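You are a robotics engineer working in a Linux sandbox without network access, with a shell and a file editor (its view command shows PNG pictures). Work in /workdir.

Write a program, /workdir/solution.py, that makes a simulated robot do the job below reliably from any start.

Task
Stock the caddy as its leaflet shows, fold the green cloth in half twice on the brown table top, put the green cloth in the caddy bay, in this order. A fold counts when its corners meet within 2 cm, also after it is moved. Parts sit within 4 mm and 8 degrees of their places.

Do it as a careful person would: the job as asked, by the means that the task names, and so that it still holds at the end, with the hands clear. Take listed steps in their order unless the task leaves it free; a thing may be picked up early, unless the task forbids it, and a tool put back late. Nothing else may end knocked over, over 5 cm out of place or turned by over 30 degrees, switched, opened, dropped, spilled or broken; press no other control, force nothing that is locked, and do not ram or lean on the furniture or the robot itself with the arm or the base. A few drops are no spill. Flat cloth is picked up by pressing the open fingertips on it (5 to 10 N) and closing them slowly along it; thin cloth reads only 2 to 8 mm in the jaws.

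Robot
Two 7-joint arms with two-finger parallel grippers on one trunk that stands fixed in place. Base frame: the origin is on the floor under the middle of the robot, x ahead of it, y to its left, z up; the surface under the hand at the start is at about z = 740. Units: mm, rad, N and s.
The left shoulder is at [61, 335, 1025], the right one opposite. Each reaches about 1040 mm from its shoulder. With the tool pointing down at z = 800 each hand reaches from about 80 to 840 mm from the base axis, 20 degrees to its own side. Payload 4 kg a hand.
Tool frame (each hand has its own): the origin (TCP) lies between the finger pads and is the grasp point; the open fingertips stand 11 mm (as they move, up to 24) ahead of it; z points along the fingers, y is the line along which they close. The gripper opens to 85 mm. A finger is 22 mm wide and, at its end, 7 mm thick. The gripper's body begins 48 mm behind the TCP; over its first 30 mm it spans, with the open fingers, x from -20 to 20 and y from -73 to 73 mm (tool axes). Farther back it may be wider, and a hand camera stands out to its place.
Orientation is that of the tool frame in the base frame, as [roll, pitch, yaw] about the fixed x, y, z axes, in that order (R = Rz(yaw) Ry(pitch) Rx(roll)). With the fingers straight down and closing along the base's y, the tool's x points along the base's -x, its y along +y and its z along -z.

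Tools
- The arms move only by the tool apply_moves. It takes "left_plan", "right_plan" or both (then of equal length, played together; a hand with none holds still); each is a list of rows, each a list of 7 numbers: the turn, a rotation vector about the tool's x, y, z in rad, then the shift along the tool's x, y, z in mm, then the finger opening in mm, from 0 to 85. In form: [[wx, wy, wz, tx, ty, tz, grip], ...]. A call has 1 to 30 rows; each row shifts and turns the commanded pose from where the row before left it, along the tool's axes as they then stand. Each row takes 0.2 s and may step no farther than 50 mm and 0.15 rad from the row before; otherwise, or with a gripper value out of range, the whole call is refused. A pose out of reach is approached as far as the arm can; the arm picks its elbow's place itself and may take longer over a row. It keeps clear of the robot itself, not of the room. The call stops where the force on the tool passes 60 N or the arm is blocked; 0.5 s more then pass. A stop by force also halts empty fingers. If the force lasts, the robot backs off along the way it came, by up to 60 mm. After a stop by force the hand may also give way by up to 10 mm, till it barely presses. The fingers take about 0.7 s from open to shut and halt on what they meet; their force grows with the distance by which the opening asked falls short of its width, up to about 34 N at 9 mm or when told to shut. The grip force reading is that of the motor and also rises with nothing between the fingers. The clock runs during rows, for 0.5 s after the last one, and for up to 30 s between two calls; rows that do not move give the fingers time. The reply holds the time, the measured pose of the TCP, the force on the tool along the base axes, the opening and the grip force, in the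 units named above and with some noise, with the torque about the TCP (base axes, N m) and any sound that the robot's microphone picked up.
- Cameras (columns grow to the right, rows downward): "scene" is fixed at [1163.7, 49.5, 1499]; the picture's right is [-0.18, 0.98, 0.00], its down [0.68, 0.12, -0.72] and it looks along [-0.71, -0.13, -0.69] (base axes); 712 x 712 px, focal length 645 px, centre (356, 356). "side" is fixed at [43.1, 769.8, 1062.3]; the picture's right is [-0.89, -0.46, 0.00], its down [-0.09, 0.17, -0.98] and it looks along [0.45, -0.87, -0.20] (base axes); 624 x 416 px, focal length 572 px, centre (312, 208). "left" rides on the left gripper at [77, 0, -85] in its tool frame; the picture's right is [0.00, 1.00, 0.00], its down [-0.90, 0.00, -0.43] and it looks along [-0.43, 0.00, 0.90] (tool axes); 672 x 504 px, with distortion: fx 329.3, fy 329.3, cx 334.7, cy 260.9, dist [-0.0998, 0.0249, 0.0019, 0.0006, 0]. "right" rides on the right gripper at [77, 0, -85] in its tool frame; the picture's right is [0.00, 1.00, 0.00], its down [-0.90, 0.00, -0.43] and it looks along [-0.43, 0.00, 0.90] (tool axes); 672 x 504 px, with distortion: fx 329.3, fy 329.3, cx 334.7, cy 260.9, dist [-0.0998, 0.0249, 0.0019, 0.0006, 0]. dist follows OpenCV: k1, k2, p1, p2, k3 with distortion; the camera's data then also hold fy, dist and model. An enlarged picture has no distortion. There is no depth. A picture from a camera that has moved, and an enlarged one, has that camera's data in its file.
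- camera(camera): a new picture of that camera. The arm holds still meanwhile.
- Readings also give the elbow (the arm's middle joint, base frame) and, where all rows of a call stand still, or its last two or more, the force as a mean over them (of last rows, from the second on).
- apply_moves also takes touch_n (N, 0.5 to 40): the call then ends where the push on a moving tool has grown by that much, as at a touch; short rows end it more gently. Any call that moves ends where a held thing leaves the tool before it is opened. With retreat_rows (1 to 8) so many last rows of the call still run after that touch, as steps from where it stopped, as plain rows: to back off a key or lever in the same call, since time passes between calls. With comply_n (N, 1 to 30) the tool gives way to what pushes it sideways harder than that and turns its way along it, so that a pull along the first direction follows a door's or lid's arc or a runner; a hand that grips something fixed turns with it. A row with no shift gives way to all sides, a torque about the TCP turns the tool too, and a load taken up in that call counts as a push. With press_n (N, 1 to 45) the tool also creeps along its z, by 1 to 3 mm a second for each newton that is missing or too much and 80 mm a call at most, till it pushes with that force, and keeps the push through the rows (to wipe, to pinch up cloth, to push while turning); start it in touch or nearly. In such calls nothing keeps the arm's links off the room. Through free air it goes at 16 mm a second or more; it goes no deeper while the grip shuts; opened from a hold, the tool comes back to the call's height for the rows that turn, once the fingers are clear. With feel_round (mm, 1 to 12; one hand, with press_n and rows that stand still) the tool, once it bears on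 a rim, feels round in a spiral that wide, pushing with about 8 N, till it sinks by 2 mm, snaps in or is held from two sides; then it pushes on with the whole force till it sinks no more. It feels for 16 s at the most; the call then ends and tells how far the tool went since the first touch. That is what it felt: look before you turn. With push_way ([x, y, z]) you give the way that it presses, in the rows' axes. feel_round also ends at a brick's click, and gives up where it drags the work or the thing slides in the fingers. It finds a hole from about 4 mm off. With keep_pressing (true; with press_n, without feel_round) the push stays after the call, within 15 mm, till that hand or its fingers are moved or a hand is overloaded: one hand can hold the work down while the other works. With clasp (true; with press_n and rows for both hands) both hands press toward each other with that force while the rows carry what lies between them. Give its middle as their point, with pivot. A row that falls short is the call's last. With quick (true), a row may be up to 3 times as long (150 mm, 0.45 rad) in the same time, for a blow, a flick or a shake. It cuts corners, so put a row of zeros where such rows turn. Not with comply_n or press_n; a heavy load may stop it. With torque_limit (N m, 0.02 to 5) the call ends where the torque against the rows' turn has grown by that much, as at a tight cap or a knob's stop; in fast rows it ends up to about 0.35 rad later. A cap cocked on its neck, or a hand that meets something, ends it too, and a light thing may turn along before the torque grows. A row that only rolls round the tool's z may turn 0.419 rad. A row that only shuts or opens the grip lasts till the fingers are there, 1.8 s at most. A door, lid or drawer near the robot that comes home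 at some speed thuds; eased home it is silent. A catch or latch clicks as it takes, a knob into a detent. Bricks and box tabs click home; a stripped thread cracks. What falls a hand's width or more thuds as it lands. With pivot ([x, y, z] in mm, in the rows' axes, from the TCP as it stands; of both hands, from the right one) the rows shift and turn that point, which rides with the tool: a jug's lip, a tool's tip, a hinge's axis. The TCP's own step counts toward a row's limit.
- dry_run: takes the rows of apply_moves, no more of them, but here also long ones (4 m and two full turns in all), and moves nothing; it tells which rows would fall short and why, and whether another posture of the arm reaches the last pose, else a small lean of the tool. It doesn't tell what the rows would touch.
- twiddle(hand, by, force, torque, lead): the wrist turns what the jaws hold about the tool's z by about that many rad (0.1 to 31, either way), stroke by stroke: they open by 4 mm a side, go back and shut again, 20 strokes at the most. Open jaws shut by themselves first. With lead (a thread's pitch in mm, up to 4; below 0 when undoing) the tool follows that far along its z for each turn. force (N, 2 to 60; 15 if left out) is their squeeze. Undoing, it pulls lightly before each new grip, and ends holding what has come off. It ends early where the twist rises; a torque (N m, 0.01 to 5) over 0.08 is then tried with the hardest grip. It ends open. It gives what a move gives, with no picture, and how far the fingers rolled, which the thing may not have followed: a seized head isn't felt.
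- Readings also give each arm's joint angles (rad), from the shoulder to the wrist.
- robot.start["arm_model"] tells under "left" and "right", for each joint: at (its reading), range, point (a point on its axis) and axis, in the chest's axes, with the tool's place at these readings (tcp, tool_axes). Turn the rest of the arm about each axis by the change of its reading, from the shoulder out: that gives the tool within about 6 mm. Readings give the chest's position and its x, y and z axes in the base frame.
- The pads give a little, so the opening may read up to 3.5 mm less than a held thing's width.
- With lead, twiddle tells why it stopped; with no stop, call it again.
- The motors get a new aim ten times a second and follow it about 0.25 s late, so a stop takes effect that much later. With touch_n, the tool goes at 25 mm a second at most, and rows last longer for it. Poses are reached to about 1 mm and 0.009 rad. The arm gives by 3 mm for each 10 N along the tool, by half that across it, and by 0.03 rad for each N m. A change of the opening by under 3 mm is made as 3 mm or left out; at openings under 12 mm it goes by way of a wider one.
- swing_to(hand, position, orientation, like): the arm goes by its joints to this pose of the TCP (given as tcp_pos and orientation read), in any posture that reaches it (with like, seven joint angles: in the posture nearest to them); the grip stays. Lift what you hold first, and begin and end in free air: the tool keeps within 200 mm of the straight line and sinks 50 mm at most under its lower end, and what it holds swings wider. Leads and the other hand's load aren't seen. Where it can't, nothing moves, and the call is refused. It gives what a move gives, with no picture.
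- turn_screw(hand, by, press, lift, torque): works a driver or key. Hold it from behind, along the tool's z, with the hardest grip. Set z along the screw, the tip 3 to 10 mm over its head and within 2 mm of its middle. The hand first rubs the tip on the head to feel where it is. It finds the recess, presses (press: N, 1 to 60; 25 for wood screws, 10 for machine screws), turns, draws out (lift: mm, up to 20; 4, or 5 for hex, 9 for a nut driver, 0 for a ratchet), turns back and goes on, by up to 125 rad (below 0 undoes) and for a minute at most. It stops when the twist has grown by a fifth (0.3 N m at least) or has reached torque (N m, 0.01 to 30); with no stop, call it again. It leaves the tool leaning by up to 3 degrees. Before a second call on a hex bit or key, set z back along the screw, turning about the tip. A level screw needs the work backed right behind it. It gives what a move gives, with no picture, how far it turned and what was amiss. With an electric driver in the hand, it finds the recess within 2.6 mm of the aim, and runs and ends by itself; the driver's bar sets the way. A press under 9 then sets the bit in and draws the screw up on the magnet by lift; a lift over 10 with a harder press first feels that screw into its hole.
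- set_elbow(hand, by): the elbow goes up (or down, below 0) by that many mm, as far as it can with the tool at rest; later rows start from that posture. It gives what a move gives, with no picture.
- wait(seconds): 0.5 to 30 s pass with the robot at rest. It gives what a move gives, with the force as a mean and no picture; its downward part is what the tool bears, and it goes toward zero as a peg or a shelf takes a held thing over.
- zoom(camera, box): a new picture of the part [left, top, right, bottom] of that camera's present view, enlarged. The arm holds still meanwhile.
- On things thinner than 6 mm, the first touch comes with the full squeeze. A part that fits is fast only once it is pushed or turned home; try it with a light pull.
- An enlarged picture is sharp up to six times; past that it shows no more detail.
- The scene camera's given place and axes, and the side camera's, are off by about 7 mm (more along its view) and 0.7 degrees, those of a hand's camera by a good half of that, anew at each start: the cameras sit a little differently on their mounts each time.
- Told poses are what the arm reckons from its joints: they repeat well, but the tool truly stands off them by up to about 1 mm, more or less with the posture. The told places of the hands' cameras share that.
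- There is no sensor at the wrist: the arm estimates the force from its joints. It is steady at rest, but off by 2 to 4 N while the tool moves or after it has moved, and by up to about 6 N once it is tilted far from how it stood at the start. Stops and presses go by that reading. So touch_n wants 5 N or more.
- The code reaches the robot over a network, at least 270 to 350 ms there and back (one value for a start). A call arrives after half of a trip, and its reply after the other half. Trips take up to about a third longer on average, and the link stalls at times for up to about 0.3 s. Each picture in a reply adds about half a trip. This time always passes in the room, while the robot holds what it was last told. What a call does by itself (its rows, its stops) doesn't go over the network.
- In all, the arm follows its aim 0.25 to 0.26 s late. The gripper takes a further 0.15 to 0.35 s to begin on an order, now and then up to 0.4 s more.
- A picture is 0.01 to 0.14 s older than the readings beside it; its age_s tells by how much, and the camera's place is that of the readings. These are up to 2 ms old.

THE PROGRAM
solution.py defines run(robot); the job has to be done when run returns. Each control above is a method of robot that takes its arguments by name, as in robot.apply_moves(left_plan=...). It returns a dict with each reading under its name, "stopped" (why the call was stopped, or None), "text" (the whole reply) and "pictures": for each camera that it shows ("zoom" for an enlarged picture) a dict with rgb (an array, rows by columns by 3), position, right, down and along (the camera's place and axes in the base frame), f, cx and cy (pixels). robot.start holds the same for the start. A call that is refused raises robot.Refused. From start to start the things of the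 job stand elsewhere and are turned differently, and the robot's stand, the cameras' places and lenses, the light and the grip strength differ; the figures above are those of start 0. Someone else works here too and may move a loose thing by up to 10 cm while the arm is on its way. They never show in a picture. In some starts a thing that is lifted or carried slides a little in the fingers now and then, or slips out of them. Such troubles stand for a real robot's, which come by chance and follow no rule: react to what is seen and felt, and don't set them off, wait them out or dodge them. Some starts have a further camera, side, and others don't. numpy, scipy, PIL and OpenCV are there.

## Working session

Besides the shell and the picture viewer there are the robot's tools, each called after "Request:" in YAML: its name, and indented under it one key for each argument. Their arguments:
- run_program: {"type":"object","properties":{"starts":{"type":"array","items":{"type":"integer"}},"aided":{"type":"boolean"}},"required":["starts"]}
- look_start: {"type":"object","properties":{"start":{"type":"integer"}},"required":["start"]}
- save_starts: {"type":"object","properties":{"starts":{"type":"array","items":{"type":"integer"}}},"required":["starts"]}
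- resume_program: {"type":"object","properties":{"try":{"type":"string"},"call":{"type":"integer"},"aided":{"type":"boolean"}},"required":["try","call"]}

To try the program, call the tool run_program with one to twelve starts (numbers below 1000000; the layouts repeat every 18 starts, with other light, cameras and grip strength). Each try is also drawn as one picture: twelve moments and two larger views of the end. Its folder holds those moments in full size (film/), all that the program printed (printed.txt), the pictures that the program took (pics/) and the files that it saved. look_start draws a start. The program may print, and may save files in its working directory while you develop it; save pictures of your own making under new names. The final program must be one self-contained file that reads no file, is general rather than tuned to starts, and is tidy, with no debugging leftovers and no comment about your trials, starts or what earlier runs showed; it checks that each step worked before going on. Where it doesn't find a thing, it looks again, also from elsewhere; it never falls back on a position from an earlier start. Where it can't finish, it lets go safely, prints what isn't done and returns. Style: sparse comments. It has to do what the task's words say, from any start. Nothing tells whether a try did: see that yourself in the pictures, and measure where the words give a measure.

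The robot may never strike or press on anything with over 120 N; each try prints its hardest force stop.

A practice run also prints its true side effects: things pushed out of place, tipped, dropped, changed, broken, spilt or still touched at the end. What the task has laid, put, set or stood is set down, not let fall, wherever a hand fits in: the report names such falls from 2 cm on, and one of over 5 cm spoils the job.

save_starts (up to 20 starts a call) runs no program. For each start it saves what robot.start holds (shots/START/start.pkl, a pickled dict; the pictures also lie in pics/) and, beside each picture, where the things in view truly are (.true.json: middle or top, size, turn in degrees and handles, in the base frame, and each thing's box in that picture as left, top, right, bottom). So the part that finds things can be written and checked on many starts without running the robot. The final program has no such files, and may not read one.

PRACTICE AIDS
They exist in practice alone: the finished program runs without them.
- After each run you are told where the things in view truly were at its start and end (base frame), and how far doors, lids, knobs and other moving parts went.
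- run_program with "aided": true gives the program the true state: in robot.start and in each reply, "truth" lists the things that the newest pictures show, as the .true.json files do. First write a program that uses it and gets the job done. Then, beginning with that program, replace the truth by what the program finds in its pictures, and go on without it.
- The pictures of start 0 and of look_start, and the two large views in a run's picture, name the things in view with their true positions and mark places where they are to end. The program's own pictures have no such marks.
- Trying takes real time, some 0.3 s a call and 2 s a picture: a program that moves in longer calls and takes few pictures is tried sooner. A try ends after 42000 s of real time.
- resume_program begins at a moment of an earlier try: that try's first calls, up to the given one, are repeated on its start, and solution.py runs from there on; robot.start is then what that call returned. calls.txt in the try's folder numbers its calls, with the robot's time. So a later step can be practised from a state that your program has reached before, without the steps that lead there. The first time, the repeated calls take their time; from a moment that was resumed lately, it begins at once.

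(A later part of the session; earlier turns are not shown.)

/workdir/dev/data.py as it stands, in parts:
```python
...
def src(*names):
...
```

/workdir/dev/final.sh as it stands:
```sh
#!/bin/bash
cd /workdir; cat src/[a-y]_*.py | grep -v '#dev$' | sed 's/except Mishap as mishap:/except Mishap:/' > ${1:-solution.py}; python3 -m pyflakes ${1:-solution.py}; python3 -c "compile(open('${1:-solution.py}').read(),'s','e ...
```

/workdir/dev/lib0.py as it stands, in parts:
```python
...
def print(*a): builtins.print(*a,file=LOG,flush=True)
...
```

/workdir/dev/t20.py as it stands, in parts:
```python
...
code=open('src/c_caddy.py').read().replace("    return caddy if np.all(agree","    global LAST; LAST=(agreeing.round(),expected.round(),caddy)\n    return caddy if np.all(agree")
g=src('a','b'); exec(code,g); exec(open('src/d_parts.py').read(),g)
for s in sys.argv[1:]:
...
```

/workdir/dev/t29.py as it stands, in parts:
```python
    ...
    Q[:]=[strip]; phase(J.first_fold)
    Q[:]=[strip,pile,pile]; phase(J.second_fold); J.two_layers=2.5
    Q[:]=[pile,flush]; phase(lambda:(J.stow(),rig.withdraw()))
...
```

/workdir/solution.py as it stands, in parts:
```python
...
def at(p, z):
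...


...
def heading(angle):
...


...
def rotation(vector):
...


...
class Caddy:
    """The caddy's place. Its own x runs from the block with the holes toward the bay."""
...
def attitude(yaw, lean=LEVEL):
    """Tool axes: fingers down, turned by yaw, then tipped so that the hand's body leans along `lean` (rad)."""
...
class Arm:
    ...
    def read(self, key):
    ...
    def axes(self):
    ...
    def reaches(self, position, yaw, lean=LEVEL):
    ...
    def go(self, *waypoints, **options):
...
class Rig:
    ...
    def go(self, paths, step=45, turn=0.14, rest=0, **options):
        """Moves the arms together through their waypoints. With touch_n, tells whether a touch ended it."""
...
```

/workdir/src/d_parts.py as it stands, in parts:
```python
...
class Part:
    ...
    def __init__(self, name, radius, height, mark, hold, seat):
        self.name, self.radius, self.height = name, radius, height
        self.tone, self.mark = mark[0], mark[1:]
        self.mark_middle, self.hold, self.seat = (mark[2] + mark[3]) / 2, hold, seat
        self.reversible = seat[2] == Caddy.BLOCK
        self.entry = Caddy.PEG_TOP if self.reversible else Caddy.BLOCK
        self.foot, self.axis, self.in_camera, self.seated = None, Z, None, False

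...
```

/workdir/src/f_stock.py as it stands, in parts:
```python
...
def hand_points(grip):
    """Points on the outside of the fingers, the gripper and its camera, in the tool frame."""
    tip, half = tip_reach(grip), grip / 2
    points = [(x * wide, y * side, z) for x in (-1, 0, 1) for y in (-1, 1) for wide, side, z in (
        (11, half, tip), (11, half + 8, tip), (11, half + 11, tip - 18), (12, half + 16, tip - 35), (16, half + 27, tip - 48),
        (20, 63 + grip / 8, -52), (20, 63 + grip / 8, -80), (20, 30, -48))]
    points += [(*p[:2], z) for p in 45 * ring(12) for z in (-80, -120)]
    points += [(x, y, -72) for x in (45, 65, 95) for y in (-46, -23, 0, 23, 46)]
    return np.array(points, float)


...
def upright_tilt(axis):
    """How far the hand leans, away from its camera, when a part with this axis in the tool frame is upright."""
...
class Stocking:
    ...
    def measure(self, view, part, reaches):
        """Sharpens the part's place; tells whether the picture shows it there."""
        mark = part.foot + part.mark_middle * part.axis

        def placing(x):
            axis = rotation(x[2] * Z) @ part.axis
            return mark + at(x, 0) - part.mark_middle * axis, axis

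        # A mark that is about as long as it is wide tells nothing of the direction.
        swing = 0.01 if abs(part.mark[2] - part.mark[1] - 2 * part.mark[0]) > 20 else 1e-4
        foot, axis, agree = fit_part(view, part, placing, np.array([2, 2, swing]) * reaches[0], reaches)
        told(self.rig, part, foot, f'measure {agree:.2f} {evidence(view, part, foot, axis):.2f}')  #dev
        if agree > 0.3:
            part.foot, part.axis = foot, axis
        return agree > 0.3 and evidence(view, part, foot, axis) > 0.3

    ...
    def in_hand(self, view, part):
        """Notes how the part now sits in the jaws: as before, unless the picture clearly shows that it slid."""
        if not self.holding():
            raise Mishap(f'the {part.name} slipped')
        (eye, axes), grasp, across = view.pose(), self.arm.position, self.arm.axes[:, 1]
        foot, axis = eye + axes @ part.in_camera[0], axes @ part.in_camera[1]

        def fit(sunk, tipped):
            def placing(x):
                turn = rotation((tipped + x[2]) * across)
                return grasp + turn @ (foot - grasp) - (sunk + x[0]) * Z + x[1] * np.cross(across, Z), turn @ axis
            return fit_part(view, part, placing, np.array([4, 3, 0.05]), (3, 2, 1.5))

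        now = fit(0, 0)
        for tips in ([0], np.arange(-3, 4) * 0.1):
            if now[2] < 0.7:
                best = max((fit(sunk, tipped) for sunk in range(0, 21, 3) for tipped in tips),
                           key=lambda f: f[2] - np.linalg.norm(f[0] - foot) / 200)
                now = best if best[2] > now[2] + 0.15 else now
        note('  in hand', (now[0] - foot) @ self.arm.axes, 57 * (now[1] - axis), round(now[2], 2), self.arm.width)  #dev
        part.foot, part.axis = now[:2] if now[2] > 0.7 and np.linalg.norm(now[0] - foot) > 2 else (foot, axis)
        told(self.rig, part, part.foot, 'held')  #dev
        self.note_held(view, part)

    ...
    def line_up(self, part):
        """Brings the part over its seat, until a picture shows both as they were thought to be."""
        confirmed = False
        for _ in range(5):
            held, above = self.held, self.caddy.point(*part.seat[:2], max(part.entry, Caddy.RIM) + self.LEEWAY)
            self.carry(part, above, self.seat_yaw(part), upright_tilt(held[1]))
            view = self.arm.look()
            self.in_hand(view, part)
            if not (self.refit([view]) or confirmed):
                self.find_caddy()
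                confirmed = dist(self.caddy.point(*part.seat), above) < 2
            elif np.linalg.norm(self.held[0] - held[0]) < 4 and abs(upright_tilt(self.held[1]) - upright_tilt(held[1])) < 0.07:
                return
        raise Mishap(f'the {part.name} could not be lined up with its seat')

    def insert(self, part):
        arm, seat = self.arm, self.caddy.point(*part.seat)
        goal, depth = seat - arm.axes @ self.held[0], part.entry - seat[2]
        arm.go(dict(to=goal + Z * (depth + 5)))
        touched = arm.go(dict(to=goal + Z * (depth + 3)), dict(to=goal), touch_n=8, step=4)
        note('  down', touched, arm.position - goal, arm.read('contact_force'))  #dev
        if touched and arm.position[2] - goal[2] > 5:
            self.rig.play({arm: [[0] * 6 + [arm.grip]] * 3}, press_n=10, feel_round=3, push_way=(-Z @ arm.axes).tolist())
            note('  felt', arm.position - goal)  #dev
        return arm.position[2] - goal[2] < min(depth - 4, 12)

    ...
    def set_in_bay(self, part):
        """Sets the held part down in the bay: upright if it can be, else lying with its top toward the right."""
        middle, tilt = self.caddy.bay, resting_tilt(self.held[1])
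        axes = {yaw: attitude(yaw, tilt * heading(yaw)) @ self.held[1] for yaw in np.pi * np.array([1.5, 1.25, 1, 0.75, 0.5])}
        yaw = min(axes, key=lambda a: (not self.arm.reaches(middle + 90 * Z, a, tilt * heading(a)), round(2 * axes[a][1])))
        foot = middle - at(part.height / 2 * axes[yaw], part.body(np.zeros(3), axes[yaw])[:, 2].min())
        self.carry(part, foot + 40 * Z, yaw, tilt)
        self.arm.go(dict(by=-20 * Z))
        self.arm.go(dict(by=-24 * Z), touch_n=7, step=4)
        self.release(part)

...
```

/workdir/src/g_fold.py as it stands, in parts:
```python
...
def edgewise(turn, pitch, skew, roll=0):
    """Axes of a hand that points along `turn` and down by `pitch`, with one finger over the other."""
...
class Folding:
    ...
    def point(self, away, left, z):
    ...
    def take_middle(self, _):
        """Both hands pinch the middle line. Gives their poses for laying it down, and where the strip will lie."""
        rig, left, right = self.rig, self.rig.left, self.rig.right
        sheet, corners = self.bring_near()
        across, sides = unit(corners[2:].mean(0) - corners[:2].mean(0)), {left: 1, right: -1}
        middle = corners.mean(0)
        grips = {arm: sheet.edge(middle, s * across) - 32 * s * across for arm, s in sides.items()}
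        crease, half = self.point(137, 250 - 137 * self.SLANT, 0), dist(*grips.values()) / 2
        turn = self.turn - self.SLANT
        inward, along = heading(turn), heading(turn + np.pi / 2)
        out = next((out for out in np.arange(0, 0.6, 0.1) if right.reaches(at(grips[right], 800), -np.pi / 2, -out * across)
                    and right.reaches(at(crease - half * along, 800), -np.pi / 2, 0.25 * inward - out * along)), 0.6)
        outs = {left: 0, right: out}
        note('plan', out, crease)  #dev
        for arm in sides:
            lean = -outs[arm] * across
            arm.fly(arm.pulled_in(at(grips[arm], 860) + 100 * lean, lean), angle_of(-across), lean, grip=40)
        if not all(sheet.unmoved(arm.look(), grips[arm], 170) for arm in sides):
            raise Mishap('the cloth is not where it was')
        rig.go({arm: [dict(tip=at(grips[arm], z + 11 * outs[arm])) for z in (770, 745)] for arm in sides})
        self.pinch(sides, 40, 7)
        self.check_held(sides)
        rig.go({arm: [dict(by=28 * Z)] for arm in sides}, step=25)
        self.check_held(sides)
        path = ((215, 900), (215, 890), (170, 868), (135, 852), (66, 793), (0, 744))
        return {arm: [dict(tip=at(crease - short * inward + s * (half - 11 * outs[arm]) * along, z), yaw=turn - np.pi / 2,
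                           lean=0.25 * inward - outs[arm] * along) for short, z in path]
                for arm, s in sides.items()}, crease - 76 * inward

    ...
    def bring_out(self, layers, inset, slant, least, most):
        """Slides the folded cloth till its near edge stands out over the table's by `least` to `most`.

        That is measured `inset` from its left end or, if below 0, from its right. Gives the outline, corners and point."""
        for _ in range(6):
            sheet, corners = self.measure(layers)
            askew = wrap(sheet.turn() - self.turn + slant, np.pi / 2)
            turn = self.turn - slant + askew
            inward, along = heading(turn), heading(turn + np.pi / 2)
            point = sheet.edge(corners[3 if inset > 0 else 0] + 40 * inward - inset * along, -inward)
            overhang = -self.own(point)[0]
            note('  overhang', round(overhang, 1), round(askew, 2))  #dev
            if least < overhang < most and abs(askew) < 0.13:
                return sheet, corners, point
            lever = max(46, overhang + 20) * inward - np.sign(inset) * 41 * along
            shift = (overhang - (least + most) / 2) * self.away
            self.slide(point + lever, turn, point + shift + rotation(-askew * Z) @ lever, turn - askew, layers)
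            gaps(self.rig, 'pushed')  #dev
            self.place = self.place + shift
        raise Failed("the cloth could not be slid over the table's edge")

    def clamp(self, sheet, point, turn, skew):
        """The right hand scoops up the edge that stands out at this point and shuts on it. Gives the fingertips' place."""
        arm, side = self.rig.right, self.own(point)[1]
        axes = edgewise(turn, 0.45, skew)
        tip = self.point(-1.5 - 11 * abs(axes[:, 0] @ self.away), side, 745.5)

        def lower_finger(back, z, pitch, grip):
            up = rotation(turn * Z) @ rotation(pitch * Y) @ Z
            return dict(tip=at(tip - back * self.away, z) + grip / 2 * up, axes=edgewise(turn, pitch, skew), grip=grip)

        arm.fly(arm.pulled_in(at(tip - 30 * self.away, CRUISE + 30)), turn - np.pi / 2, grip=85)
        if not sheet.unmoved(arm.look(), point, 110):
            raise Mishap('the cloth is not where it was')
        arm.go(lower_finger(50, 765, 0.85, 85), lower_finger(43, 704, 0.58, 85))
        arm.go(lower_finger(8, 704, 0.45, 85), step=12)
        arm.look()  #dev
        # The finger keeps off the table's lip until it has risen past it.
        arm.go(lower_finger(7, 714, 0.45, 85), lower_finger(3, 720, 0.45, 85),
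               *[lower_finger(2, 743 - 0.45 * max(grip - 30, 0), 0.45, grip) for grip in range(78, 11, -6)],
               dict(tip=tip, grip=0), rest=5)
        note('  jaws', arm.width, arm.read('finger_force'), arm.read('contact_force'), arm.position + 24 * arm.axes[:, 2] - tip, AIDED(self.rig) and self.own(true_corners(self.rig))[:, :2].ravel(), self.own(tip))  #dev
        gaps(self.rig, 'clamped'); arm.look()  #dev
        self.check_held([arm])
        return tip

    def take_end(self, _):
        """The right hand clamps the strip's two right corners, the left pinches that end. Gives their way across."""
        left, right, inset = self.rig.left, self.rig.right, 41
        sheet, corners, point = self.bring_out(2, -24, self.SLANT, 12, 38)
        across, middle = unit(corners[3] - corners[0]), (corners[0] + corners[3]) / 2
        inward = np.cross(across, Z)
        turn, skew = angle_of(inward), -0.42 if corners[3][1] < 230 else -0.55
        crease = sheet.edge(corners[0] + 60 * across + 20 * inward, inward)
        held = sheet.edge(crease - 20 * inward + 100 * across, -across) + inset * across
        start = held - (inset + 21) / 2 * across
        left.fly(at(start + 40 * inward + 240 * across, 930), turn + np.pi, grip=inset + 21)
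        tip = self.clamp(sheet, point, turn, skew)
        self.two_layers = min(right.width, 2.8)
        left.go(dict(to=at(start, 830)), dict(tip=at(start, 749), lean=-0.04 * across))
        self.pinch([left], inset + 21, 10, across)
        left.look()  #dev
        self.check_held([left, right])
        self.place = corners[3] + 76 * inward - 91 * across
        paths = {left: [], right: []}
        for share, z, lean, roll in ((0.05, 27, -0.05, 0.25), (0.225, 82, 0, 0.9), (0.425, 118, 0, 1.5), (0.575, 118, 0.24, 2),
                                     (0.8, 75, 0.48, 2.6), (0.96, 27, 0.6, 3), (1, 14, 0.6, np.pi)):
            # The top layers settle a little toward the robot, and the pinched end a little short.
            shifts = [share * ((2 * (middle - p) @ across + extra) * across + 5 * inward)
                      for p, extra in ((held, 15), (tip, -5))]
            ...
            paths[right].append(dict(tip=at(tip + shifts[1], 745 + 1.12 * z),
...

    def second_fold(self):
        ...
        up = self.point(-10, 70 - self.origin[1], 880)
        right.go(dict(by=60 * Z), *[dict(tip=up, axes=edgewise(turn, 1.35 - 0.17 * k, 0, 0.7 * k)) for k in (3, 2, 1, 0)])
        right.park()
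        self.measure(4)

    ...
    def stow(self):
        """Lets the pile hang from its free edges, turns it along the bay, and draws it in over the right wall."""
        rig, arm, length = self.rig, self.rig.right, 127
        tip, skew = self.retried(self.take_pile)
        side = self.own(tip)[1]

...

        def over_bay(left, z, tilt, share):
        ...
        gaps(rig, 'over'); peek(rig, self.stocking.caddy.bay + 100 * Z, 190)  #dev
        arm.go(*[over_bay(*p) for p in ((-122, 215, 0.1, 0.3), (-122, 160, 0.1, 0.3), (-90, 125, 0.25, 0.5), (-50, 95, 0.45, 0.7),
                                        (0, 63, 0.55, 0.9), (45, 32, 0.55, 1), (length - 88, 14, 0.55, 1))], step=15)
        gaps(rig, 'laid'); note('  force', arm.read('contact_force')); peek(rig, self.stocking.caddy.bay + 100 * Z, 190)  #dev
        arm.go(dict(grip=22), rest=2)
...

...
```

```bash
cd /workdir; python3 - <<'E'
def sub(f,pairs):
    s=open(f).read()
    for a,b in pairs:
        assert s.count(a)==1,(f,a,s.count(a)); s=s.replace(a,b)
    open(f,'w').write(s)
sub('src/d_parts.py',[('''        self.reversible = seat[2] == Caddy.BLOCK
''','''        # A mark that is about as long as it is wide tells nothing of the direction.
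        self.shows_axis = abs(mark[3] - mark[2] - 2 * mark[1]) > 20
        self.reversible = seat[2] == Caddy.BLOCK
''')])
sub('src/f_stock.py',[('''        # A mark that is about as long as it is wide tells nothing of the direction.
        swing = 0.01 if abs(part.mark[2] - part.mark[1] - 2 * part.mark[0]) > 20 else 1e-4
''','''        swing = 0.01 if part.shows_axis else 1e-4
'''),
("turn = rotation((tipped + x[2]) * across)","turn = rotation((tipped + x[2]) * part.shows_axis * across)"),
("for tips in ([0], np.arange(-3, 4) * 0.1):","for tips in ([0], np.arange(-3, 4) * 0.1)[:1 + part.shows_axis]:"),
('''        (11, half, tip), (11, half + 8, tip), (11, half + 11, tip - 18), (12, half + 16, tip - 35), (16, half + 27, tip - 48),
        (20, 63 + grip / 8, -52), (20, 63 + grip / 8, -80), (20, 30, -48))]''','''        (11, half, tip), (11, half + 8, tip), (11, half + 11, tip - 18), (12, half + 16, tip - 35),
        (16, half + 27, tip - 48), (20, 63 + grip / 8, -52), (20, 63 + grip / 8, -80), (20, 30, -48))]'''),
('''            elif np.linalg.norm(self.held[0] - held[0]) < 4 and abs(upright_tilt(self.held[1]) - upright_tilt(held[1])) < 0.07:
''','''            elif (np.linalg.norm(self.held[0] - held[0]) < 4
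                  and abs(upright_tilt(self.held[1]) - upright_tilt(held[1])) < 0.07):
'''),
('''press_n=10, feel_round=3, push_way=(-Z @ arm.axes).tolist())''','''press_n=10, feel_round=3,
                          push_way=(-Z @ arm.axes).tolist())'''),
('''        axes = {yaw: attitude(yaw, tilt * heading(yaw)) @ self.held[1] for yaw in np.pi * np.array([1.5, 1.25, 1, 0.75, 0.5])}
        yaw = min(axes, key=lambda a: (not self.arm.reaches(middle + 90 * Z, a, tilt * heading(a)), round(2 * axes[a][1])))
''','''        axes = {yaw: attitude(yaw, tilt * heading(yaw)) @ self.held[1] for yaw in np.pi * np.linspace(1.5, 0.5, 5)}
        yaw = min(axes, key=lambda a: (not self.arm.reaches(middle + 90 * Z, a, tilt * heading(a)),
                                       round(2 * axes[a][1])))
''')])
sub('src/g_fold.py',[('''        out = next((out for out in np.arange(0, 0.6, 0.1) if right.reaches(at(grips[right], 800), -np.pi / 2, -out * across)
''','''        out = next((out for out in np.arange(0, 0.6, 0.1)
                    if right.reaches(at(grips[right], 800), -np.pi / 2, -out * across)
'''),
('''        return {arm: [dict(tip=at(crease - short * inward + s * (half - 11 * outs[arm]) * along, z), yaw=turn - np.pi / 2,
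                           lean=0.25 * inward - outs[arm] * along) for short, z in path]
''','''        return {arm: [dict(tip=at(crease - short * inward + s * (half - 11 * outs[arm]) * along, z),
                           yaw=turn - np.pi / 2, lean=0.25 * inward - outs[arm] * along) for short, z in path]
'''),
("That is measured `inset` from its left end or, if below 0, from its right. Gives the outline, corners and point.","This is measured `inset` from its left end (below 0: from its right). Gives the outline, corners and point."),
("The right hand scoops up the edge that stands out at this point and shuts on it. Gives the fingertips' place.","The right hand scoops up the edge that stands out here and shuts on it. Gives the fingertips' place."),
('''        for share, z, lean, roll in ((0.05, 27, -0.05, 0.25), (0.225, 82, 0, 0.9), (0.425, 118, 0, 1.5), (0.575, 118, 0.24, 2),
                                     (0.8, 75, 0.48, 2.6), (0.96, 27, 0.6, 3), (1, 14, 0.6, np.pi)):
''','''        arc = ((0.05, 27, -0.05, 0.25), (0.225, 82, 0, 0.9), (0.425, 118, 0, 1.5), (0.575, 118, 0.24, 2),
               (0.8, 75, 0.48, 2.6), (0.96, 27, 0.6, 3), (1, 14, 0.6, np.pi))
        for share, z, lean, roll in arc:
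'''),
('''        right.go(dict(by=60 * Z), *[dict(tip=up, axes=edgewise(turn, 1.35 - 0.17 * k, 0, 0.7 * k)) for k in (3, 2, 1, 0)])
''','''        right.go(dict(by=60 * Z),
                 *[dict(tip=up, axes=edgewise(turn, 1.35 - 0.17 * k, 0, 0.7 * k)) for k in (3, 2, 1, 0)])
'''),
('''        arm.go(*[over_bay(*p) for p in ((-122, 215, 0.1, 0.3), (-122, 160, 0.1, 0.3), (-90, 125, 0.25, 0.5), (-50, 95, 0.45, 0.7),
                                        (0, 63, 0.55, 0.9), (45, 32, 0.55, 1), (length - 88, 14, 0.55, 1))], step=15)
''','''        path = ((-122, 215, 0.1, 0.3), (-122, 160, 0.1, 0.3), (-90, 125, 0.25, 0.5), (-50, 95, 0.45, 0.7),
                (0, 63, 0.55, 0.9), (45, 32, 0.55, 1), (length - 88, 14, 0.55, 1))
        arm.go(*[over_bay(*p) for p in path], step=15)
'''),
("        rig, arm, length = self.rig, self.rig.right, 127\n","        arm, length = self.rig.right, 127\n        rig = self.rig  #dev\n")])
E
dev/final.sh 2>&1 | tail -1; python3 dev/lint.py solution.py; sed -i "s/Q\[:\]=\[strip,pile,pile\]; phase/Q[:]=[strip,pile]; phase/" dev/t29.py; python3 dev/t29.py | head -3 | cut -c1-200; python3 - <<'E'
import sys; sys.path.insert(0,'/workdir/dev')
from data import *
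g=src(); print([(p.name,p.shows_axis) for p in g['leaflet_parts']()])
E
sed -n '/^class Folding/,$p' solution.py | head -150
```

```text
1463 solution.py
unused def run
0 out 0.0 r595 x311 o1.3 b509 g161 p57 w44 t-1 l562 | l622 x28 o1.3 b231 g94 p11 w12 t3 r493 | l485 x28 o2.5 b165 g155 p99 w11 t3 r657
1 out 0.3 r706 x380 o1.5 b542 g180 p61 w43 t-4 l636 | l617 x120 o1.1 b145 g95 p28 w25 t3 r589 | l530 x141 o2.4 b184 g80 p87 w5 t3 r706
2 out 0.0 r556 x311 o1.2 b527 g162 p99 w50 t-1 l568 | l638 x28 o1.3 b231 g94 p99 w12 t3 r490 | l493 x28 o2.5 b183 g175 p31 w11 t3 r635
[('filler tub', True), ('roller sleeve', True), ('stain bottle', False)]
class Folding:
    """Folds the cloth with its free edges toward the table's front edge, where a finger gets under all layers.

    `away` and `left` are the table's axes; `origin` lies on the front edge, in line with the caddy's left side."""
    SLANT, INSET = 0.17, 50

    def __init__(self, rig, stocking):
        self.rig, self.stocking = rig, stocking
        self.origin, self.away, self.left, self.turn = None, X, Y, 0.0
        self.place, self.two_layers = None, None

    def point(self, away, left, z):
        return at(self.origin + away * self.away + left * self.left, z)

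    def own(self, points):
        return (points - self.origin) @ rotation(self.turn * Z)

    def note_edge(self, point, normal):
        self.away, self.left, self.turn = normal, np.cross(Z, normal), angle_of(normal)
        corners = [self.stocking.caddy.point(*np.multiply(Caddy.HALF, s), 0) for s in product((-1, 1), repeat=2)]
        self.origin = at(point, 0) + self.left * max((corner - point) @ self.left for corner in corners)

    def find(self, height):
        """Brings the left camera over the cloth and gives its picture."""
        arm = self.rig.left
        places = [at((600, y), TABLE) for y in (150, 400, -100)]
        if self.place is None:
            self.place = spot_cloth(self.rig.fixed_views())
        if arm.grip < 85:
            arm.go(dict(grip=85))
        for _ in range(6):
            place = places[0] if self.place is None else self.place
            view = arm.look_at(place, self.turn + np.pi, height)
            self.place = spot_cloth([view])
            if self.place is None:
                places.append(places.pop(0))
            elif dist(self.place, place) < 45:
                return view
        raise Failed('the cloth was not found')

    def survey(self):
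        """Pictures of the flat cloth from three sides set the left camera's mount. Gives a Sheet and the corners."""
        arm, view = self.rig.left, self.find(470)
        sheet = Sheet(view, self.place)
        views = [arm.look_at(sheet.centre, sheet.turn() + k * np.pi / 2, 470) for k in (1, 3)]
        corners = calibrate_on_cloth([sheet] + [Sheet(v, self.place) for v in views], arm.mount)
        edge = front_edge([view, *views], self.place)
        if corners is None or edge is None:
            raise Mishap("the flat cloth and the table's edge could not be measured")
        self.note_edge(*edge)
        return Sheet(view, self.place), corners

    def measure(self, layers):
        """The folded cloth's outline and corners, once it is seen to have the size that so many layers make."""
        for height in (320, 360, 420):
            sheet = Sheet(self.find(height), self.place, TABLE + 4)
            corners = sheet.corners(self.turn)
            if np.isfinite(corners).all() and 0.85 < sheet.area * layers / CLOTH.prod() < 1.25:
                return sheet, corners
        raise Failed(f'the cloth does not lie in {layers} even layers')

    def retried(self, step, tries=4):
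        """Runs a step that takes hold of the cloth; after a mishap it lets go and begins it again."""
        for left_over in reversed(range(tries)):
            try:
                return step(left_over)
            except Mishap:
                if not left_over:
                    raise
                self.rig.withdraw()

    def pinch(self, arms, opening, force, still=None):
        """Presses the open fingertips on the cloth and closes them along it; the finger toward `still` stays put."""
        self.rig.play({arm: [[0] * 6 + [opening]] * 3 for arm in arms}, press_n=force)
        widths = [*np.linspace(opening, 12, int((opening - 12) / 6) + 2), 0]
        plans = {}
        for arm in arms:
            side = 0 if still is None else np.sign(arm.axes[:, 1] @ still)
            plans[arm] = [[0, 0, 0, 0, side * (a - b) / 2, tip_reach(a) - tip_reach(b) - 0.01, b]
                          for a, b in zip(widths, widths[1:])] + [[0] * 7] * 3
        self.rig.play(plans, press_n=force)
        self.rig.play({arm: [[0, 0, 0, 0, 0, -force, 0]] for arm in arms})

    def check_held(self, arms):
        if min(arm.width for arm in arms) < 1.2:
            raise Mishap('the cloth is not in the jaws')

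    def slide(self, start, turn, end, end_turn, layers):
        """Presses the left hand's open fingertips on the cloth and slides it over the table."""
        arm = self.rig.left
        arm.fly(at(start, 830), turn + np.pi, grip=85)
        arm.go(dict(tip=at(start, 760)), dict(tip=at(start, TABLE + layers + 0.5)), step=20)
        self.rig.play({arm: [[0] * 6 + [85]] * 3}, press_n=5)
        arm.go(dict(to=at(end, arm.position[2]), yaw=end_turn + np.pi), step=6, turn=0.03, rest=2, press_n=5)
        self.rig.play({arm: [[0, 0, 0, 0, 0, -8, 85]]})
        arm.go(dict(by=60 * Z), step=20)

    def bring_near(self):
        """Draws the flat cloth toward the robot if it lies far out, which also pulls out rucks. Gives the survey."""
        sheet, corners = self.survey()
        spot = (2 * corners[0] + corners[3]) / 3 + 35 * self.away
        room = self.own(spot)[0] - 60
        if room < 25 or self.rig.right.reaches(at(corners[:2].mean(0) + 40 * self.left, 800), -np.pi / 2):
            return sheet, corners
        self.slide(spot, self.turn, spot - room * self.away, self.turn, 1)
        self.place = self.place - room * self.away
        return self.survey()

    def take_middle(self, _):
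        """Both hands pinch the middle line. Gives their poses for laying it down, and where the strip will lie."""
        rig, left, right = self.rig, self.rig.left, self.rig.right
        sheet, corners = self.bring_near()
        across, sides = unit(corners[2:].mean(0) - corners[:2].mean(0)), {left: 1, right: -1}
        middle = corners.mean(0)
        grips = {arm: sheet.edge(middle, s * across) - 32 * s * across for arm, s in sides.items()}
        crease, half = self.point(137, 250 - 137 * self.SLANT, 0), dist(*grips.values()) / 2
        turn = self.turn - self.SLANT
        inward, along = heading(turn), heading(turn + np.pi / 2)
        out = next((out for out in np.arange(0, 0.6, 0.1)
                    if right.reaches(at(grips[right], 800), -np.pi / 2, -out * across)
                    and right.reaches(at(crease - half * along, 800), -np.pi / 2, 0.25 * inward - out * along)), 0.6)
        outs = {left: 0, right: out}
        for arm in sides:
            lean = -outs[arm] * across
            arm.fly(arm.pulled_in(at(grips[arm], 860) + 100 * lean, lean), angle_of(-across), lean, grip=40)
        if not all(sheet.unmoved(arm.look(), grips[arm], 170) for arm in sides):
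            raise Mishap('the cloth is not where it was')
        rig.go({arm: [dict(tip=at(grips[arm], z + 11 * outs[arm])) for z in (770, 745)] for arm in sides})
        self.pinch(sides, 40, 7)
        self.check_held(sides)
        rig.go({arm: [dict(by=28 * Z)] for arm in sides}, step=25)
        self.check_held(sides)
        path = ((215, 900), (215, 890), (170, 868), (135, 852), (66, 793), (0, 744))
        return {arm: [dict(tip=at(crease - short * inward + s * (half - 11 * outs[arm]) * along, z),
                           yaw=turn - np.pi / 2, lean=0.25 * inward - outs[arm] * along) for short, z in path]
                for arm, s in sides.items()}, crease - 76 * inward

    def first_fold(self):
        """Lifts the middle line till the halves hang together, and lays them down, drawing away from the robot."""
        rig = self.rig
        rig.right.park()
        paths, self.place = self.retried(self.take_middle)
        rig.go(paths, step=20)
        rig.go({arm: [dict(grip=25)] for arm in paths})
        inward = heading(self.turn - self.SLANT)
        rig.go({arm: [dict(by=35 * Z + 12 * inward), dict(by=60 * Z - 25 * inward)] for arm in paths}, step=35)
        rig.right.park()
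        self.measure(2)

    def bring_out(self, layers, inset, slant, least, most):
```

```bash
cd /workdir; cp solution.py dev/final_032.py; md5sum solution.py; ls runs | sed 's/.*start//' | sort -n | uniq | tail -5
```

```text
2366b71dbc2b8fd051528f1ba9b5a8b2  solution.py
261
262
263
271
289
```

Request:
run_program:
  starts: [306,307,308,309,310,311,312,313,314,315,316,317]
  aided: false

```text
start 306: the program ran to its end; ended at 310 s after 141 calls; force stops 0; side effects: none; picture: runs/032_start306/film.png
truly, at the start (base frame, mm): blue caddy middle [570.0, -308.0, 773.0], turned -90.0 degrees; filler tub middle [717.0, -26.0, 761.0], turned 116.0 degrees; roller sleeve middle [703.0, -115.0, 778.0], turned -26.0 degrees; stain bottle middle [401.0, -156.0, 773.0], turned 150.0 degrees; green cloth middle [547.0, 122.0, 741.0], its own corners [[386.0, -67.0, 741.0], [691.0, -67.0, 741.0], [699.0, 298.0, 741.0], [394.0, 298.0, 741.0]], 100% lying open; brown table top top [680.0, 225.0, 740.0], turned -90.0 degrees; caddy bay top [605.0, -308.0, 746.0], turned -90.0 degrees
truly, at the end (base frame, mm): blue caddy middle [570.0, -308.0, 773.0], turned -90.0 degrees; filler tub middle [443.0, -249.0, 767.0], turned -78.0 degrees; roller sleeve middle [443.0, -316.0, 800.0], turned -102.0 degrees; stain bottle middle [442.0, -371.0, 779.0], turned -165.0 degrees; green cloth middle [611.0, -314.0, 754.0], its own corners [[688.0, -228.0, 749.0], [674.0, -233.0, 753.0], [681.0, -225.0, 747.0], [676.0, -226.0, 749.0]], 25% lying open; brown table top top [680.0, 225.0, 740.0], turned -90.0 degrees; caddy bay top [605.0, -308.0, 746.0], turned -90.0 degrees; white mailer right front ear middle [405.0, 460.0, 741.0], turned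 to -0.0 degrees (shut 90.0, open 0.0); white mailer front wall middle [404.0, 570.0, 741.0], turned to 0.0 degrees (shut 90.0, open 0.0); white mailer right outer wall middle [490.0, 452.0, 741.0], turned to -0.0 degrees (shut 90.0, open 0.0); white mailer right wall top middle [490.0, 419.0, 741.0], turned to 0.0 degrees (shut 90.0, open 0.0); white mailer middle [490.0, 570.0, 741.0], turned -90.0 degrees; white mailer right inner wall middle [490.0, 387.0, 741.0], turned to 0.0 degrees (shut 90.0, open 0.0); white mailer right back ear middle [574.0, 460.0, 741.0], turned to 0.0 degrees (shut 90.0, open 0.0); white mailer left front ear middle [405.0, 680.0, 741.0], turned to -0.0 degrees (shut 90.0, open 0.0); white mailer back wall middle [576.0, 570.0, 741.0], turned to -0.0 degrees (shut 90.0, open 0.0)
truly, parts that move: white mailer right front ear turns from 90 (shut) to 0 (open) degrees: -0 at the start, -0 to -0 on the way, -0 at the end; white mailer front wall turns from 90 (shut) to 0 (open) degrees: 0 at the start, 0 to 0 on the way, 0 at the end; white mailer right outer wall turns from 90 (shut) to 0 (open) degrees: -0 at the start, -0 to -0 on the way, -0 at the end; white mailer right wall top turns from 90 (shut) to 0 (open) degrees: 0 at the start, 0 to 0 on the way, 0 at the end; white mailer right inner wall turns from 90 (shut) to 0 (open) degrees: 0 at the start, 0 to 0 on the way, 0 at the end; white mailer right back ear turns from 90 (shut) to 0 (open) degrees: 0 at the start, 0 to 0 on the way, 0 at the end; white mailer left front ear turns from 90 (shut) to 0 (open) degrees: -0 at the start, -0 to -0 on the way, -0 at the end; white mailer back wall turns from 90 (shut) to 0 (open) degrees: -0 at the start, -0 to -0 on the way, -0 at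 the end

start 307: the program ran to its end; ended at 318 s after 145 calls; force stops 0; side effects: none; picture: runs/032_start307/film.png
truly, at the start (base frame, mm): blue caddy middle [617.0, -213.0, 773.0], turned -86.0 degrees; filler tub middle [536.0, -36.0, 761.0], turned -29.0 degrees; roller sleeve middle [692.0, -16.0, 778.0], turned 94.0 degrees; stain bottle middle [608.0, -17.0, 773.0], turned 150.0 degrees; green cloth middle [673.0, 227.0, 742.0], its own corners [[555.0, 15.0, 741.0], [810.0, 69.0, 741.0], [796.0, 418.0, 742.0], [495.0, 375.0, 741.0]], 99% lying open; brown table top top [780.0, 325.0, 740.0], turned -90.0 degrees; caddy bay top [652.0, -211.0, 746.0], turned -86.0 degrees; white mailer right inner wall middle [590.0, 487.0, 741.0], turned to 0.0 degrees (shut 90.0, open 0.0)
truly, at the end (base frame, mm): blue caddy middle [618.0, -213.0, 773.0], turned -86.0 degrees; filler tub middle [487.0, -162.0, 767.0], turned -33.0 degrees; roller sleeve middle [491.0, -228.0, 800.0], turned 70.0 degrees; stain bottle middle [496.0, -285.0, 779.0], turned -146.0 degrees; green cloth middle [657.0, -221.0, 754.0], its own corners [[726.0, -132.0, 749.0], [721.0, -140.0, 752.0], [723.0, -130.0, 747.0], [719.0, -130.0, 748.0]], 24% lying open; brown table top top [780.0, 325.0, 740.0], turned -90.0 degrees; caddy bay top [653.0, -211.0, 746.0], turned -86.0 degrees; white mailer right front ear middle [505.0, 560.0, 741.0], turned to -0.0 degrees (shut 90.0, open 0.0); white mailer right inner wall middle [590.0, 487.0, 741.0], turned to 0.0 degrees (shut 90.0, open 0.0); white mailer right wall top middle [590.0, 519.0, 741.0], turned to 0.0 degrees (shut 90.0, open 0.0); white mailer right outer wall middle [590.0, 552.0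, 741.0], turned to -0.0 degrees (shut 90.0, open 0.0); white mailer front wall middle [504.0, 670.0, 741.0], turned to 0.0 degrees (shut 90.0, open 0.0); white mailer middle [590.0, 670.0, 741.0], turned -90.0 degrees; white mailer right back ear middle [674.0, 560.0, 741.0], turned to 0.0 degrees (shut 90.0, open 0.0); white mailer left front ear middle [505.0, 780.0, 741.0], turned to -0.0 degrees (shut 90.0, open 0.0); white mailer back wall middle [676.0, 670.0, 741.0], turned to -0.0 degrees (shut 90.0, open 0.0)
truly, parts that move: white mailer right inner wall turns from 90 (shut) to 0 (open) degrees: 0 at the start, 0 to 0 on the way, 0 at the end; white mailer right front ear turns from 90 (shut) to 0 (open) degrees: -0 at the start, -0 to -0 on the way, -0 at the end; white mailer right wall top turns from 90 (shut) to 0 (open) degrees: 0 at the start, 0 to 0 on the way, 0 at the end; white mailer right outer wall turns from 90 (shut) to 0 (open) degrees: -0 at the start, -0 to -0 on the way, -0 at the end; white mailer front wall turns from 90 (shut) to 0 (open) degrees: 0 at the start, 0 to 0 on the way, 0 at the end; white mailer right back ear turns from 90 (shut) to 0 (open) degrees: 0 at the start, 0 to 0 on the way, 0 at the end; white mailer left front ear turns from 90 (shut) to 0 (open) degrees: -0 at the start, -0 to -0 on the way, -0 at the end; white mailer back wall turns from 90 (shut) to 0 (open) degrees: -0 at the start, -0 to -0 on the way, -0 at the end

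start 308: the program ran to its end; ended at 310 s after 132 calls; force stops 0; side effects: none; picture: runs/032_start308/film.png
truly, at the start (base frame, mm): blue caddy middle [559.0, -338.0, 773.0], turned 87.0 degrees; filler tub middle [486.0, -115.0, 761.0], turned -24.0 degrees; roller sleeve middle [725.0, -141.0, 778.0], turned 81.0 degrees; stain bottle middle [561.0, -146.0, 773.0], turned -150.0 degrees; green cloth middle [531.0, 128.0, 741.0], its own corners [[332.0, -22.0, 741.0], [630.0, -87.0, 741.0], [716.0, 267.0, 741.0], [418.0, 332.0, 741.0]], 100% lying open; brown table top top [680.0, 225.0, 740.0], turned -90.0 degrees; caddy bay top [524.0, -336.0, 746.0], turned 87.0 degrees; white mailer right inner wall middle [490.0, 387.0, 741.0], turned to 0.0 degrees (shut 90.0, open 0.0)
truly, at the end (base frame, mm): blue caddy middle [559.0, -338.0, 773.0], turned 87.0 degrees; filler tub middle [683.0, -406.0, 767.0], turned 93.0 degrees; roller sleeve middle [686.0, -340.0, 800.0], turned 137.0 degrees; stain bottle middle [690.0, -285.0, 779.0], turned 101.0 degrees; green cloth middle [532.0, -343.0, 756.0], its own corners [[614.0, -264.0, 749.0], [602.0, -269.0, 752.0], [608.0, -263.0, 747.0], [604.0, -264.0, 748.0]], 25% lying open; brown table top top [680.0, 225.0, 740.0], turned -90.0 degrees; caddy bay top [524.0, -336.0, 746.0], turned 87.0 degrees; white mailer right front ear middle [405.0, 460.0, 741.0], turned to -0.0 degrees (shut 90.0, open 0.0); white mailer front wall middle [404.0, 570.0, 741.0], turned to 0.0 degrees (shut 90.0, open 0.0); white mailer right outer wall middle [490.0, 452.0, 741.0], turned to -0.0 degrees (shut 90.0, open 0.0); white mailer right wall top middle [490.0, 419.0, 741.0], turned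 to 0.0 degrees (shut 90.0, open 0.0); white mailer middle [490.0, 570.0, 741.0], turned -90.0 degrees; white mailer right inner wall middle [490.0, 387.0, 741.0], turned to 0.0 degrees (shut 90.0, open 0.0); white mailer right back ear middle [574.0, 460.0, 741.0], turned to 0.0 degrees (shut 90.0, open 0.0); white mailer left front ear middle [405.0, 680.0, 741.0], turned to -0.0 degrees (shut 90.0, open 0.0); white mailer back wall middle [576.0, 570.0, 741.0], turned to -0.0 degrees (shut 90.0, open 0.0)
truly, parts that move: white mailer right inner wall turns from 90 (shut) to 0 (open) degrees: 0 at the start, 0 to 0 on the way, 0 at the end; white mailer right front ear turns from 90 (shut) to 0 (open) degrees: -0 at the start, -0 to -0 on the way, -0 at the end; white mailer front wall turns from 90 (shut) to 0 (open) degrees: 0 at the start, 0 to 0 on the way, 0 at the end; white mailer right outer wall turns from 90 (shut) to 0 (open) degrees: -0 at the start, -0 to -0 on the way, -0 at the end; white mailer right wall top turns from 90 (shut) to 0 (open) degrees: 0 at the start, 0 to 0 on the way, 0 at the end; white mailer right back ear turns from 90 (shut) to 0 (open) degrees: 0 at the start, 0 to 0 on the way, 0 at the end; white mailer left front ear turns from 90 (shut) to 0 (open) degrees: -0 at the start, -0 to -0 on the way, -0 at the end; white mailer back wall turns from 90 (shut) to 0 (open) degrees: -0 at the start, -0 to -0 on the way, -0 at the end

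start 309: the program ran to its end; ended at 306 s after 135 calls; force stops 0; side effects: none; picture: runs/032_start309/film.png
truly, at the start (base frame, mm): blue caddy middle [586.0, -272.0, 773.0], turned 98.0 degrees; filler tub middle [480.0, -79.0, 761.0], turned -69.0 degrees; roller sleeve middle [788.0, -63.0, 778.0], turned -115.0 degrees; stain bottle middle [580.0, -102.0, 773.0], turned 115.0 degrees; green cloth middle [553.0, 152.0, 741.0], its own corners [[400.0, -44.0, 741.0], [705.0, -30.0, 741.0], [697.0, 334.0, 741.0], [393.0, 321.0, 741.0]], 100% lying open; brown table top top [730.0, 275.0, 740.0], turned -90.0 degrees; caddy bay top [551.0, -276.0, 746.0], turned 98.0 degrees; white mailer right inner wall middle [540.0, 437.0, 741.0], turned to 0.0 degrees (shut 90.0, open 0.0); white mailer right wall top middle [540.0, 469.0, 741.0], turned to 0.0 degrees (shut 90.0, open 0.0); white mailer right outer wall middle [540.0, 502.0, 741.0], turned to -0.0 degrees (shut 90.0, open 0.0)
truly, at the end (base frame, mm): blue caddy middle [585.0, -272.0, 773.0], turned 98.0 degrees; filler tub middle [720.0, -313.0, 767.0], turned 43.0 degrees; roller sleeve middle [710.0, -248.0, 800.0], turned 168.0 degrees; stain bottle middle [703.0, -193.0, 779.0], turned 3.0 degrees; green cloth middle [564.0, -288.0, 757.0], its own corners [[620.0, -196.0, 750.0], [614.0, -200.0, 752.0], [618.0, -194.0, 747.0], [614.0, -196.0, 749.0]], 23% lying open; brown table top top [730.0, 275.0, 740.0], turned -90.0 degrees; caddy bay top [551.0, -276.0, 746.0], turned 98.0 degrees; white mailer right front ear middle [455.0, 510.0, 741.0], turned to -0.0 degrees (shut 90.0, open 0.0); white mailer front wall middle [454.0, 620.0, 741.0], turned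 to 0.0 degrees (shut 90.0, open 0.0); white mailer right wall top middle [540.0, 469.0, 741.0], turned to 0.0 degrees (shut 90.0, open 0.0); white mailer right outer wall middle [540.0, 502.0, 741.0], turned to -0.0 degrees (shut 90.0, open 0.0); white mailer right inner wall middle [540.0, 437.0, 741.0], turned to 0.0 degrees (shut 90.0, open 0.0); white mailer middle [540.0, 620.0, 741.0], turned -90.0 degrees; white mailer right back ear middle [624.0, 510.0, 741.0], turned to 0.0 degrees (shut 90.0, open 0.0); white mailer left front ear middle [455.0, 730.0, 741.0], turned to -0.0 degrees (shut 90.0, open 0.0); white mailer back wall middle [626.0, 620.0, 741.0], turned to -0.0 degrees (shut 90.0, open 0.0)
truly, parts that move: white mailer right inner wall turns from 90 (shut) to 0 (open) degrees: 0 at the start, 0 to 0 on the way, 0 at the end; white mailer right wall top turns from 90 (shut) to 0 (open) degrees: 0 at the start, 0 to 0 on the way, 0 at the end; white mailer right outer wall turns from 90 (shut) to 0 (open) degrees: -0 at the start, -0 to -0 on the way, -0 at the end; white mailer right front ear turns from 90 (shut) to 0 (open) degrees: -0 at the start, -0 to -0 on the way, -0 at the end; white mailer front wall turns from 90 (shut) to 0 (open) degrees: 0 at the start, 0 to 0 on the way, 0 at the end; white mailer right back ear turns from 90 (shut) to 0 (open) degrees: 0 at the start, 0 to 0 on the way, 0 at the end; white mailer left front ear turns from 90 (shut) to 0 (open) degrees: -0 at the start, -0 to -0 on the way, -0 at the end; white mailer back wall turns from 90 (shut) to 0 (open) degrees: -0 at the start, -0 to -0 on the way, -0 at the end

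start 310: the program ran to its end; ended at 314 s after 140 calls; force stops 0; side effects: none; picture: runs/032_start310/film.png
truly, at the start (base frame, mm): blue caddy middle [513.0, -364.0, 773.0], turned -91.0 degrees; filler tub middle [706.0, -125.0, 761.0], turned 80.0 degrees; roller sleeve middle [653.0, -205.0, 778.0], turned -27.0 degrees; stain bottle middle [496.0, -170.0, 773.0], turned 81.0 degrees; green cloth middle [586.0, 98.0, 741.0], its own corners [[415.0, -83.0, 741.0], [719.0, -98.0, 741.0], [746.0, 266.0, 741.0], [441.0, 281.0, 741.0]], 100% lying open; brown table top top [680.0, 175.0, 740.0], turned -90.0 degrees; caddy bay top [548.0, -364.0, 746.0], turned -91.0 degrees; white mailer right inner wall middle [490.0, 337.0, 741.0], turned to 0.0 degrees (shut 90.0, open 0.0)
truly, at the end (base frame, mm): blue caddy middle [513.0, -364.0, 773.0], turned -91.0 degrees; filler tub middle [386.0, -302.0, 767.0], turned -108.0 degrees; roller sleeve middle [385.0, -368.0, 800.0], turned -163.0 degrees; stain bottle middle [385.0, -424.0, 779.0], turned 154.0 degrees; green cloth middle [553.0, -371.0, 754.0], its own corners [[634.0, -292.0, 749.0], [627.0, -299.0, 752.0], [628.0, -288.0, 747.0], [622.0, -288.0, 749.0]], 26% lying open; brown table top top [680.0, 175.0, 740.0], turned -90.0 degrees; caddy bay top [548.0, -364.0, 746.0], turned -91.0 degrees; white mailer front wall middle [404.0, 520.0, 741.0], turned to 0.0 degrees (shut 90.0, open 0.0); white mailer right front ear middle [405.0, 410.0, 741.0], turned to -0.0 degrees (shut 90.0, open 0.0); white mailer middle [490.0, 520.0, 741.0], turned -90.0 degrees; white mailer right outer wall middle [490.0, 402.0, 741.0], turned to -0.0 degrees (shut 90.0, open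 0.0); white mailer left front ear middle [405.0, 630.0, 741.0], turned to -0.0 degrees (shut 90.0, open 0.0); white mailer right wall top middle [490.0, 369.0, 741.0], turned to 0.0 degrees (shut 90.0, open 0.0); white mailer right inner wall middle [490.0, 337.0, 741.0], turned to 0.0 degrees (shut 90.0, open 0.0); white mailer left outer wall middle [490.0, 638.0, 741.0], turned to -0.0 degrees (shut 90.0, open 0.0); white mailer back wall middle [576.0, 520.0, 741.0], turned to -0.0 degrees (shut 90.0, open 0.0)
truly, parts that move: white mailer right inner wall turns from 90 (shut) to 0 (open) degrees: 0 at the start, 0 to 0 on the way, 0 at the end; white mailer front wall turns from 90 (shut) to 0 (open) degrees: 0 at the start, 0 to 0 on the way, 0 at the end; white mailer right front ear turns from 90 (shut) to 0 (open) degrees: -0 at the start, -0 to -0 on the way, -0 at the end; white mailer right outer wall turns from 90 (shut) to 0 (open) degrees: -0 at the start, -0 to -0 on the way, -0 at the end; white mailer left front ear turns from 90 (shut) to 0 (open) degrees: -0 at the start, -0 to -0 on the way, -0 at the end; white mailer right wall top turns from 90 (shut) to 0 (open) degrees: 0 at the start, 0 to 0 on the way, 0 at the end; white mailer left outer wall turns from 90 (shut) to 0 (open) degrees: -0 at the start, -0 to -0 on the way, -0 at the end; white mailer back wall turns from 90 (shut) to 0 (open) degrees: -0 at the start, -0 to -0 on the way, -0 at the end

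start 311: the program ran to its end; ended at 286 s after 131 calls; force stops 0; side effects: none; picture: runs/032_start311/film.png
truly, at the start (base frame, mm): blue caddy middle [610.0, -221.0, 773.0], turned -94.0 degrees; filler tub middle [632.0, -48.0, 761.0], turned -83.0 degrees; roller sleeve middle [514.0, -35.0, 778.0], turned -174.0 degrees; stain bottle middle [711.0, -20.0, 773.0], turned -94.0 degrees; green cloth middle [573.0, 241.0, 741.0], its own corners [[412.0, 51.0, 741.0], [717.0, 53.0, 741.0], [723.0, 418.0, 741.0], [418.0, 415.0, 741.0]], 100% lying open; brown table top top [730.0, 325.0, 740.0], turned -90.0 degrees; caddy bay top [645.0, -223.0, 746.0], turned -94.0 degrees
truly, at the end (base frame, mm): blue caddy middle [610.0, -221.0, 773.0], turned -94.0 degrees; filler tub middle [487.0, -153.0, 767.0], turned -139.0 degrees; roller sleeve middle [483.0, -219.0, 800.0], turned 174.0 degrees; stain bottle middle [479.0, -275.0, 779.0], turned -61.0 degrees; green cloth middle [661.0, -237.0, 756.0], its own corners [[731.0, -153.0, 749.0], [722.0, -157.0, 754.0], [733.0, -156.0, 747.0], [727.0, -157.0, 749.0]], 23% lying open; brown table top top [730.0, 325.0, 740.0], turned -90.0 degrees; caddy bay top [645.0, -223.0, 746.0], turned -94.0 degrees; white mailer right front ear middle [455.0, 560.0, 741.0], turned to -0.0 degrees (shut 90.0, open 0.0); white mailer right inner wall middle [540.0, 487.0, 741.0], turned to 0.0 degrees (shut 90.0, open 0.0); white mailer right wall top middle [540.0, 519.0, 741.0], turned to 0.0 degrees (shut 90.0, open 0.0); white mailer right outer wall middle [540.0, 552.0, 741.0], turned to -0.0 degrees (shut 90.0, open 0.0); white mailer front wall middle [454.0, 670.0, 741.0], turned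 to 0.0 degrees (shut 90.0, open 0.0); white mailer middle [540.0, 670.0, 741.0], turned -90.0 degrees; white mailer right back ear middle [625.0, 560.0, 741.0], turned to 0.0 degrees (shut 90.0, open 0.0); white mailer back wall middle [626.0, 670.0, 741.0], turned to -0.0 degrees (shut 90.0, open 0.0); white mailer right lid wing middle [711.0, 571.0, 741.0], turned to 0.0 degrees (shut 90.0, open 0.0)
truly, parts that move: white mailer right front ear turns from 90 (shut) to 0 (open) degrees: -0 at the start, -0 to -0 on the way, -0 at the end; white mailer right inner wall turns from 90 (shut) to 0 (open) degrees: 0 at the start, 0 to 0 on the way, 0 at the end; white mailer right wall top turns from 90 (shut) to 0 (open) degrees: 0 at the start, 0 to 0 on the way, 0 at the end; white mailer right outer wall turns from 90 (shut) to 0 (open) degrees: -0 at the start, -0 to -0 on the way, -0 at the end; white mailer front wall turns from 90 (shut) to 0 (open) degrees: 0 at the start, 0 to 0 on the way, 0 at the end; white mailer right back ear turns from 90 (shut) to 0 (open) degrees: 0 at the start, 0 to 0 on the way, 0 at the end; white mailer back wall turns from 90 (shut) to 0 (open) degrees: -0 at the start, -0 to -0 on the way, -0 at the end; white mailer right lid wing turns from 90 (shut) to 0 (open) degrees: 0 at the start, 0 to 0 on the way, 0 at the end

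start 312: the program ran to its end; ended at 346 s after 161 calls; force stops 0; side effects: none; picture: runs/032_start312/film.png
truly, at the start (base frame, mm): blue caddy middle [521.0, -358.0, 773.0], turned -84.0 degrees; filler tub middle [379.0, -185.0, 761.0], turned -3.0 degrees; roller sleeve middle [668.0, -192.0, 778.0], turned 33.0 degrees; stain bottle middle [540.0, -196.0, 773.0], turned -97.0 degrees; green cloth middle [526.0, 93.0, 741.0], its own corners [[371.0, -101.0, 741.0], [676.0, -91.0, 741.0], [672.0, 274.0, 741.0], [367.0, 264.0, 741.0]], 100% lying open; brown table top top [680.0, 175.0, 740.0], turned -90.0 degrees; caddy bay top [556.0, -354.0, 746.0], turned -84.0 degrees; white mailer right inner wall middle [490.0, 337.0, 741.0], turned to 0.0 degrees (shut 90.0, open 0.0)
truly, at the end (base frame, mm): blue caddy middle [521.0, -358.0, 773.0], turned -83.0 degrees; filler tub middle [387.0, -312.0, 767.0], turned -48.0 degrees; roller sleeve middle [396.0, -378.0, 800.0], turned -72.0 degrees; stain bottle middle [402.0, -435.0, 779.0], turned -16.0 degrees; green cloth middle [566.0, -357.0, 755.0], its own corners [[631.0, -267.0, 749.0], [622.0, -272.0, 752.0], [632.0, -265.0, 747.0], [626.0, -265.0, 748.0]], 27% lying open; brown table top top [680.0, 175.0, 740.0], turned -90.0 degrees; caddy bay top [556.0, -354.0, 746.0], turned -83.0 degrees; white mailer front wall middle [404.0, 520.0, 741.0], turned to 0.0 degrees (shut 90.0, open 0.0); white mailer right front ear middle [405.0, 410.0, 741.0], turned to -0.0 degrees (shut 90.0, open 0.0); white mailer right outer wall middle [490.0, 402.0, 741.0], turned to -0.0 degrees (shut 90.0, open 0.0); white mailer right wall top middle [490.0, 369.0, 741.0], turned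 to 0.0 degrees (shut 90.0, open 0.0); white mailer right inner wall middle [490.0, 337.0, 741.0], turned to 0.0 degrees (shut 90.0, open 0.0); white mailer back wall middle [576.0, 520.0, 741.0], turned to -0.0 degrees (shut 90.0, open 0.0); white mailer right back ear middle [575.0, 410.0, 741.0], turned to 0.0 degrees (shut 90.0, open 0.0); white mailer lid middle [660.0, 520.0, 741.0], turned to -0.0 degrees (shut 90.0, open 0.0); white mailer right lid wing middle [661.0, 422.0, 741.0], turned to 0.0 degrees (shut 90.0, open 0.0)
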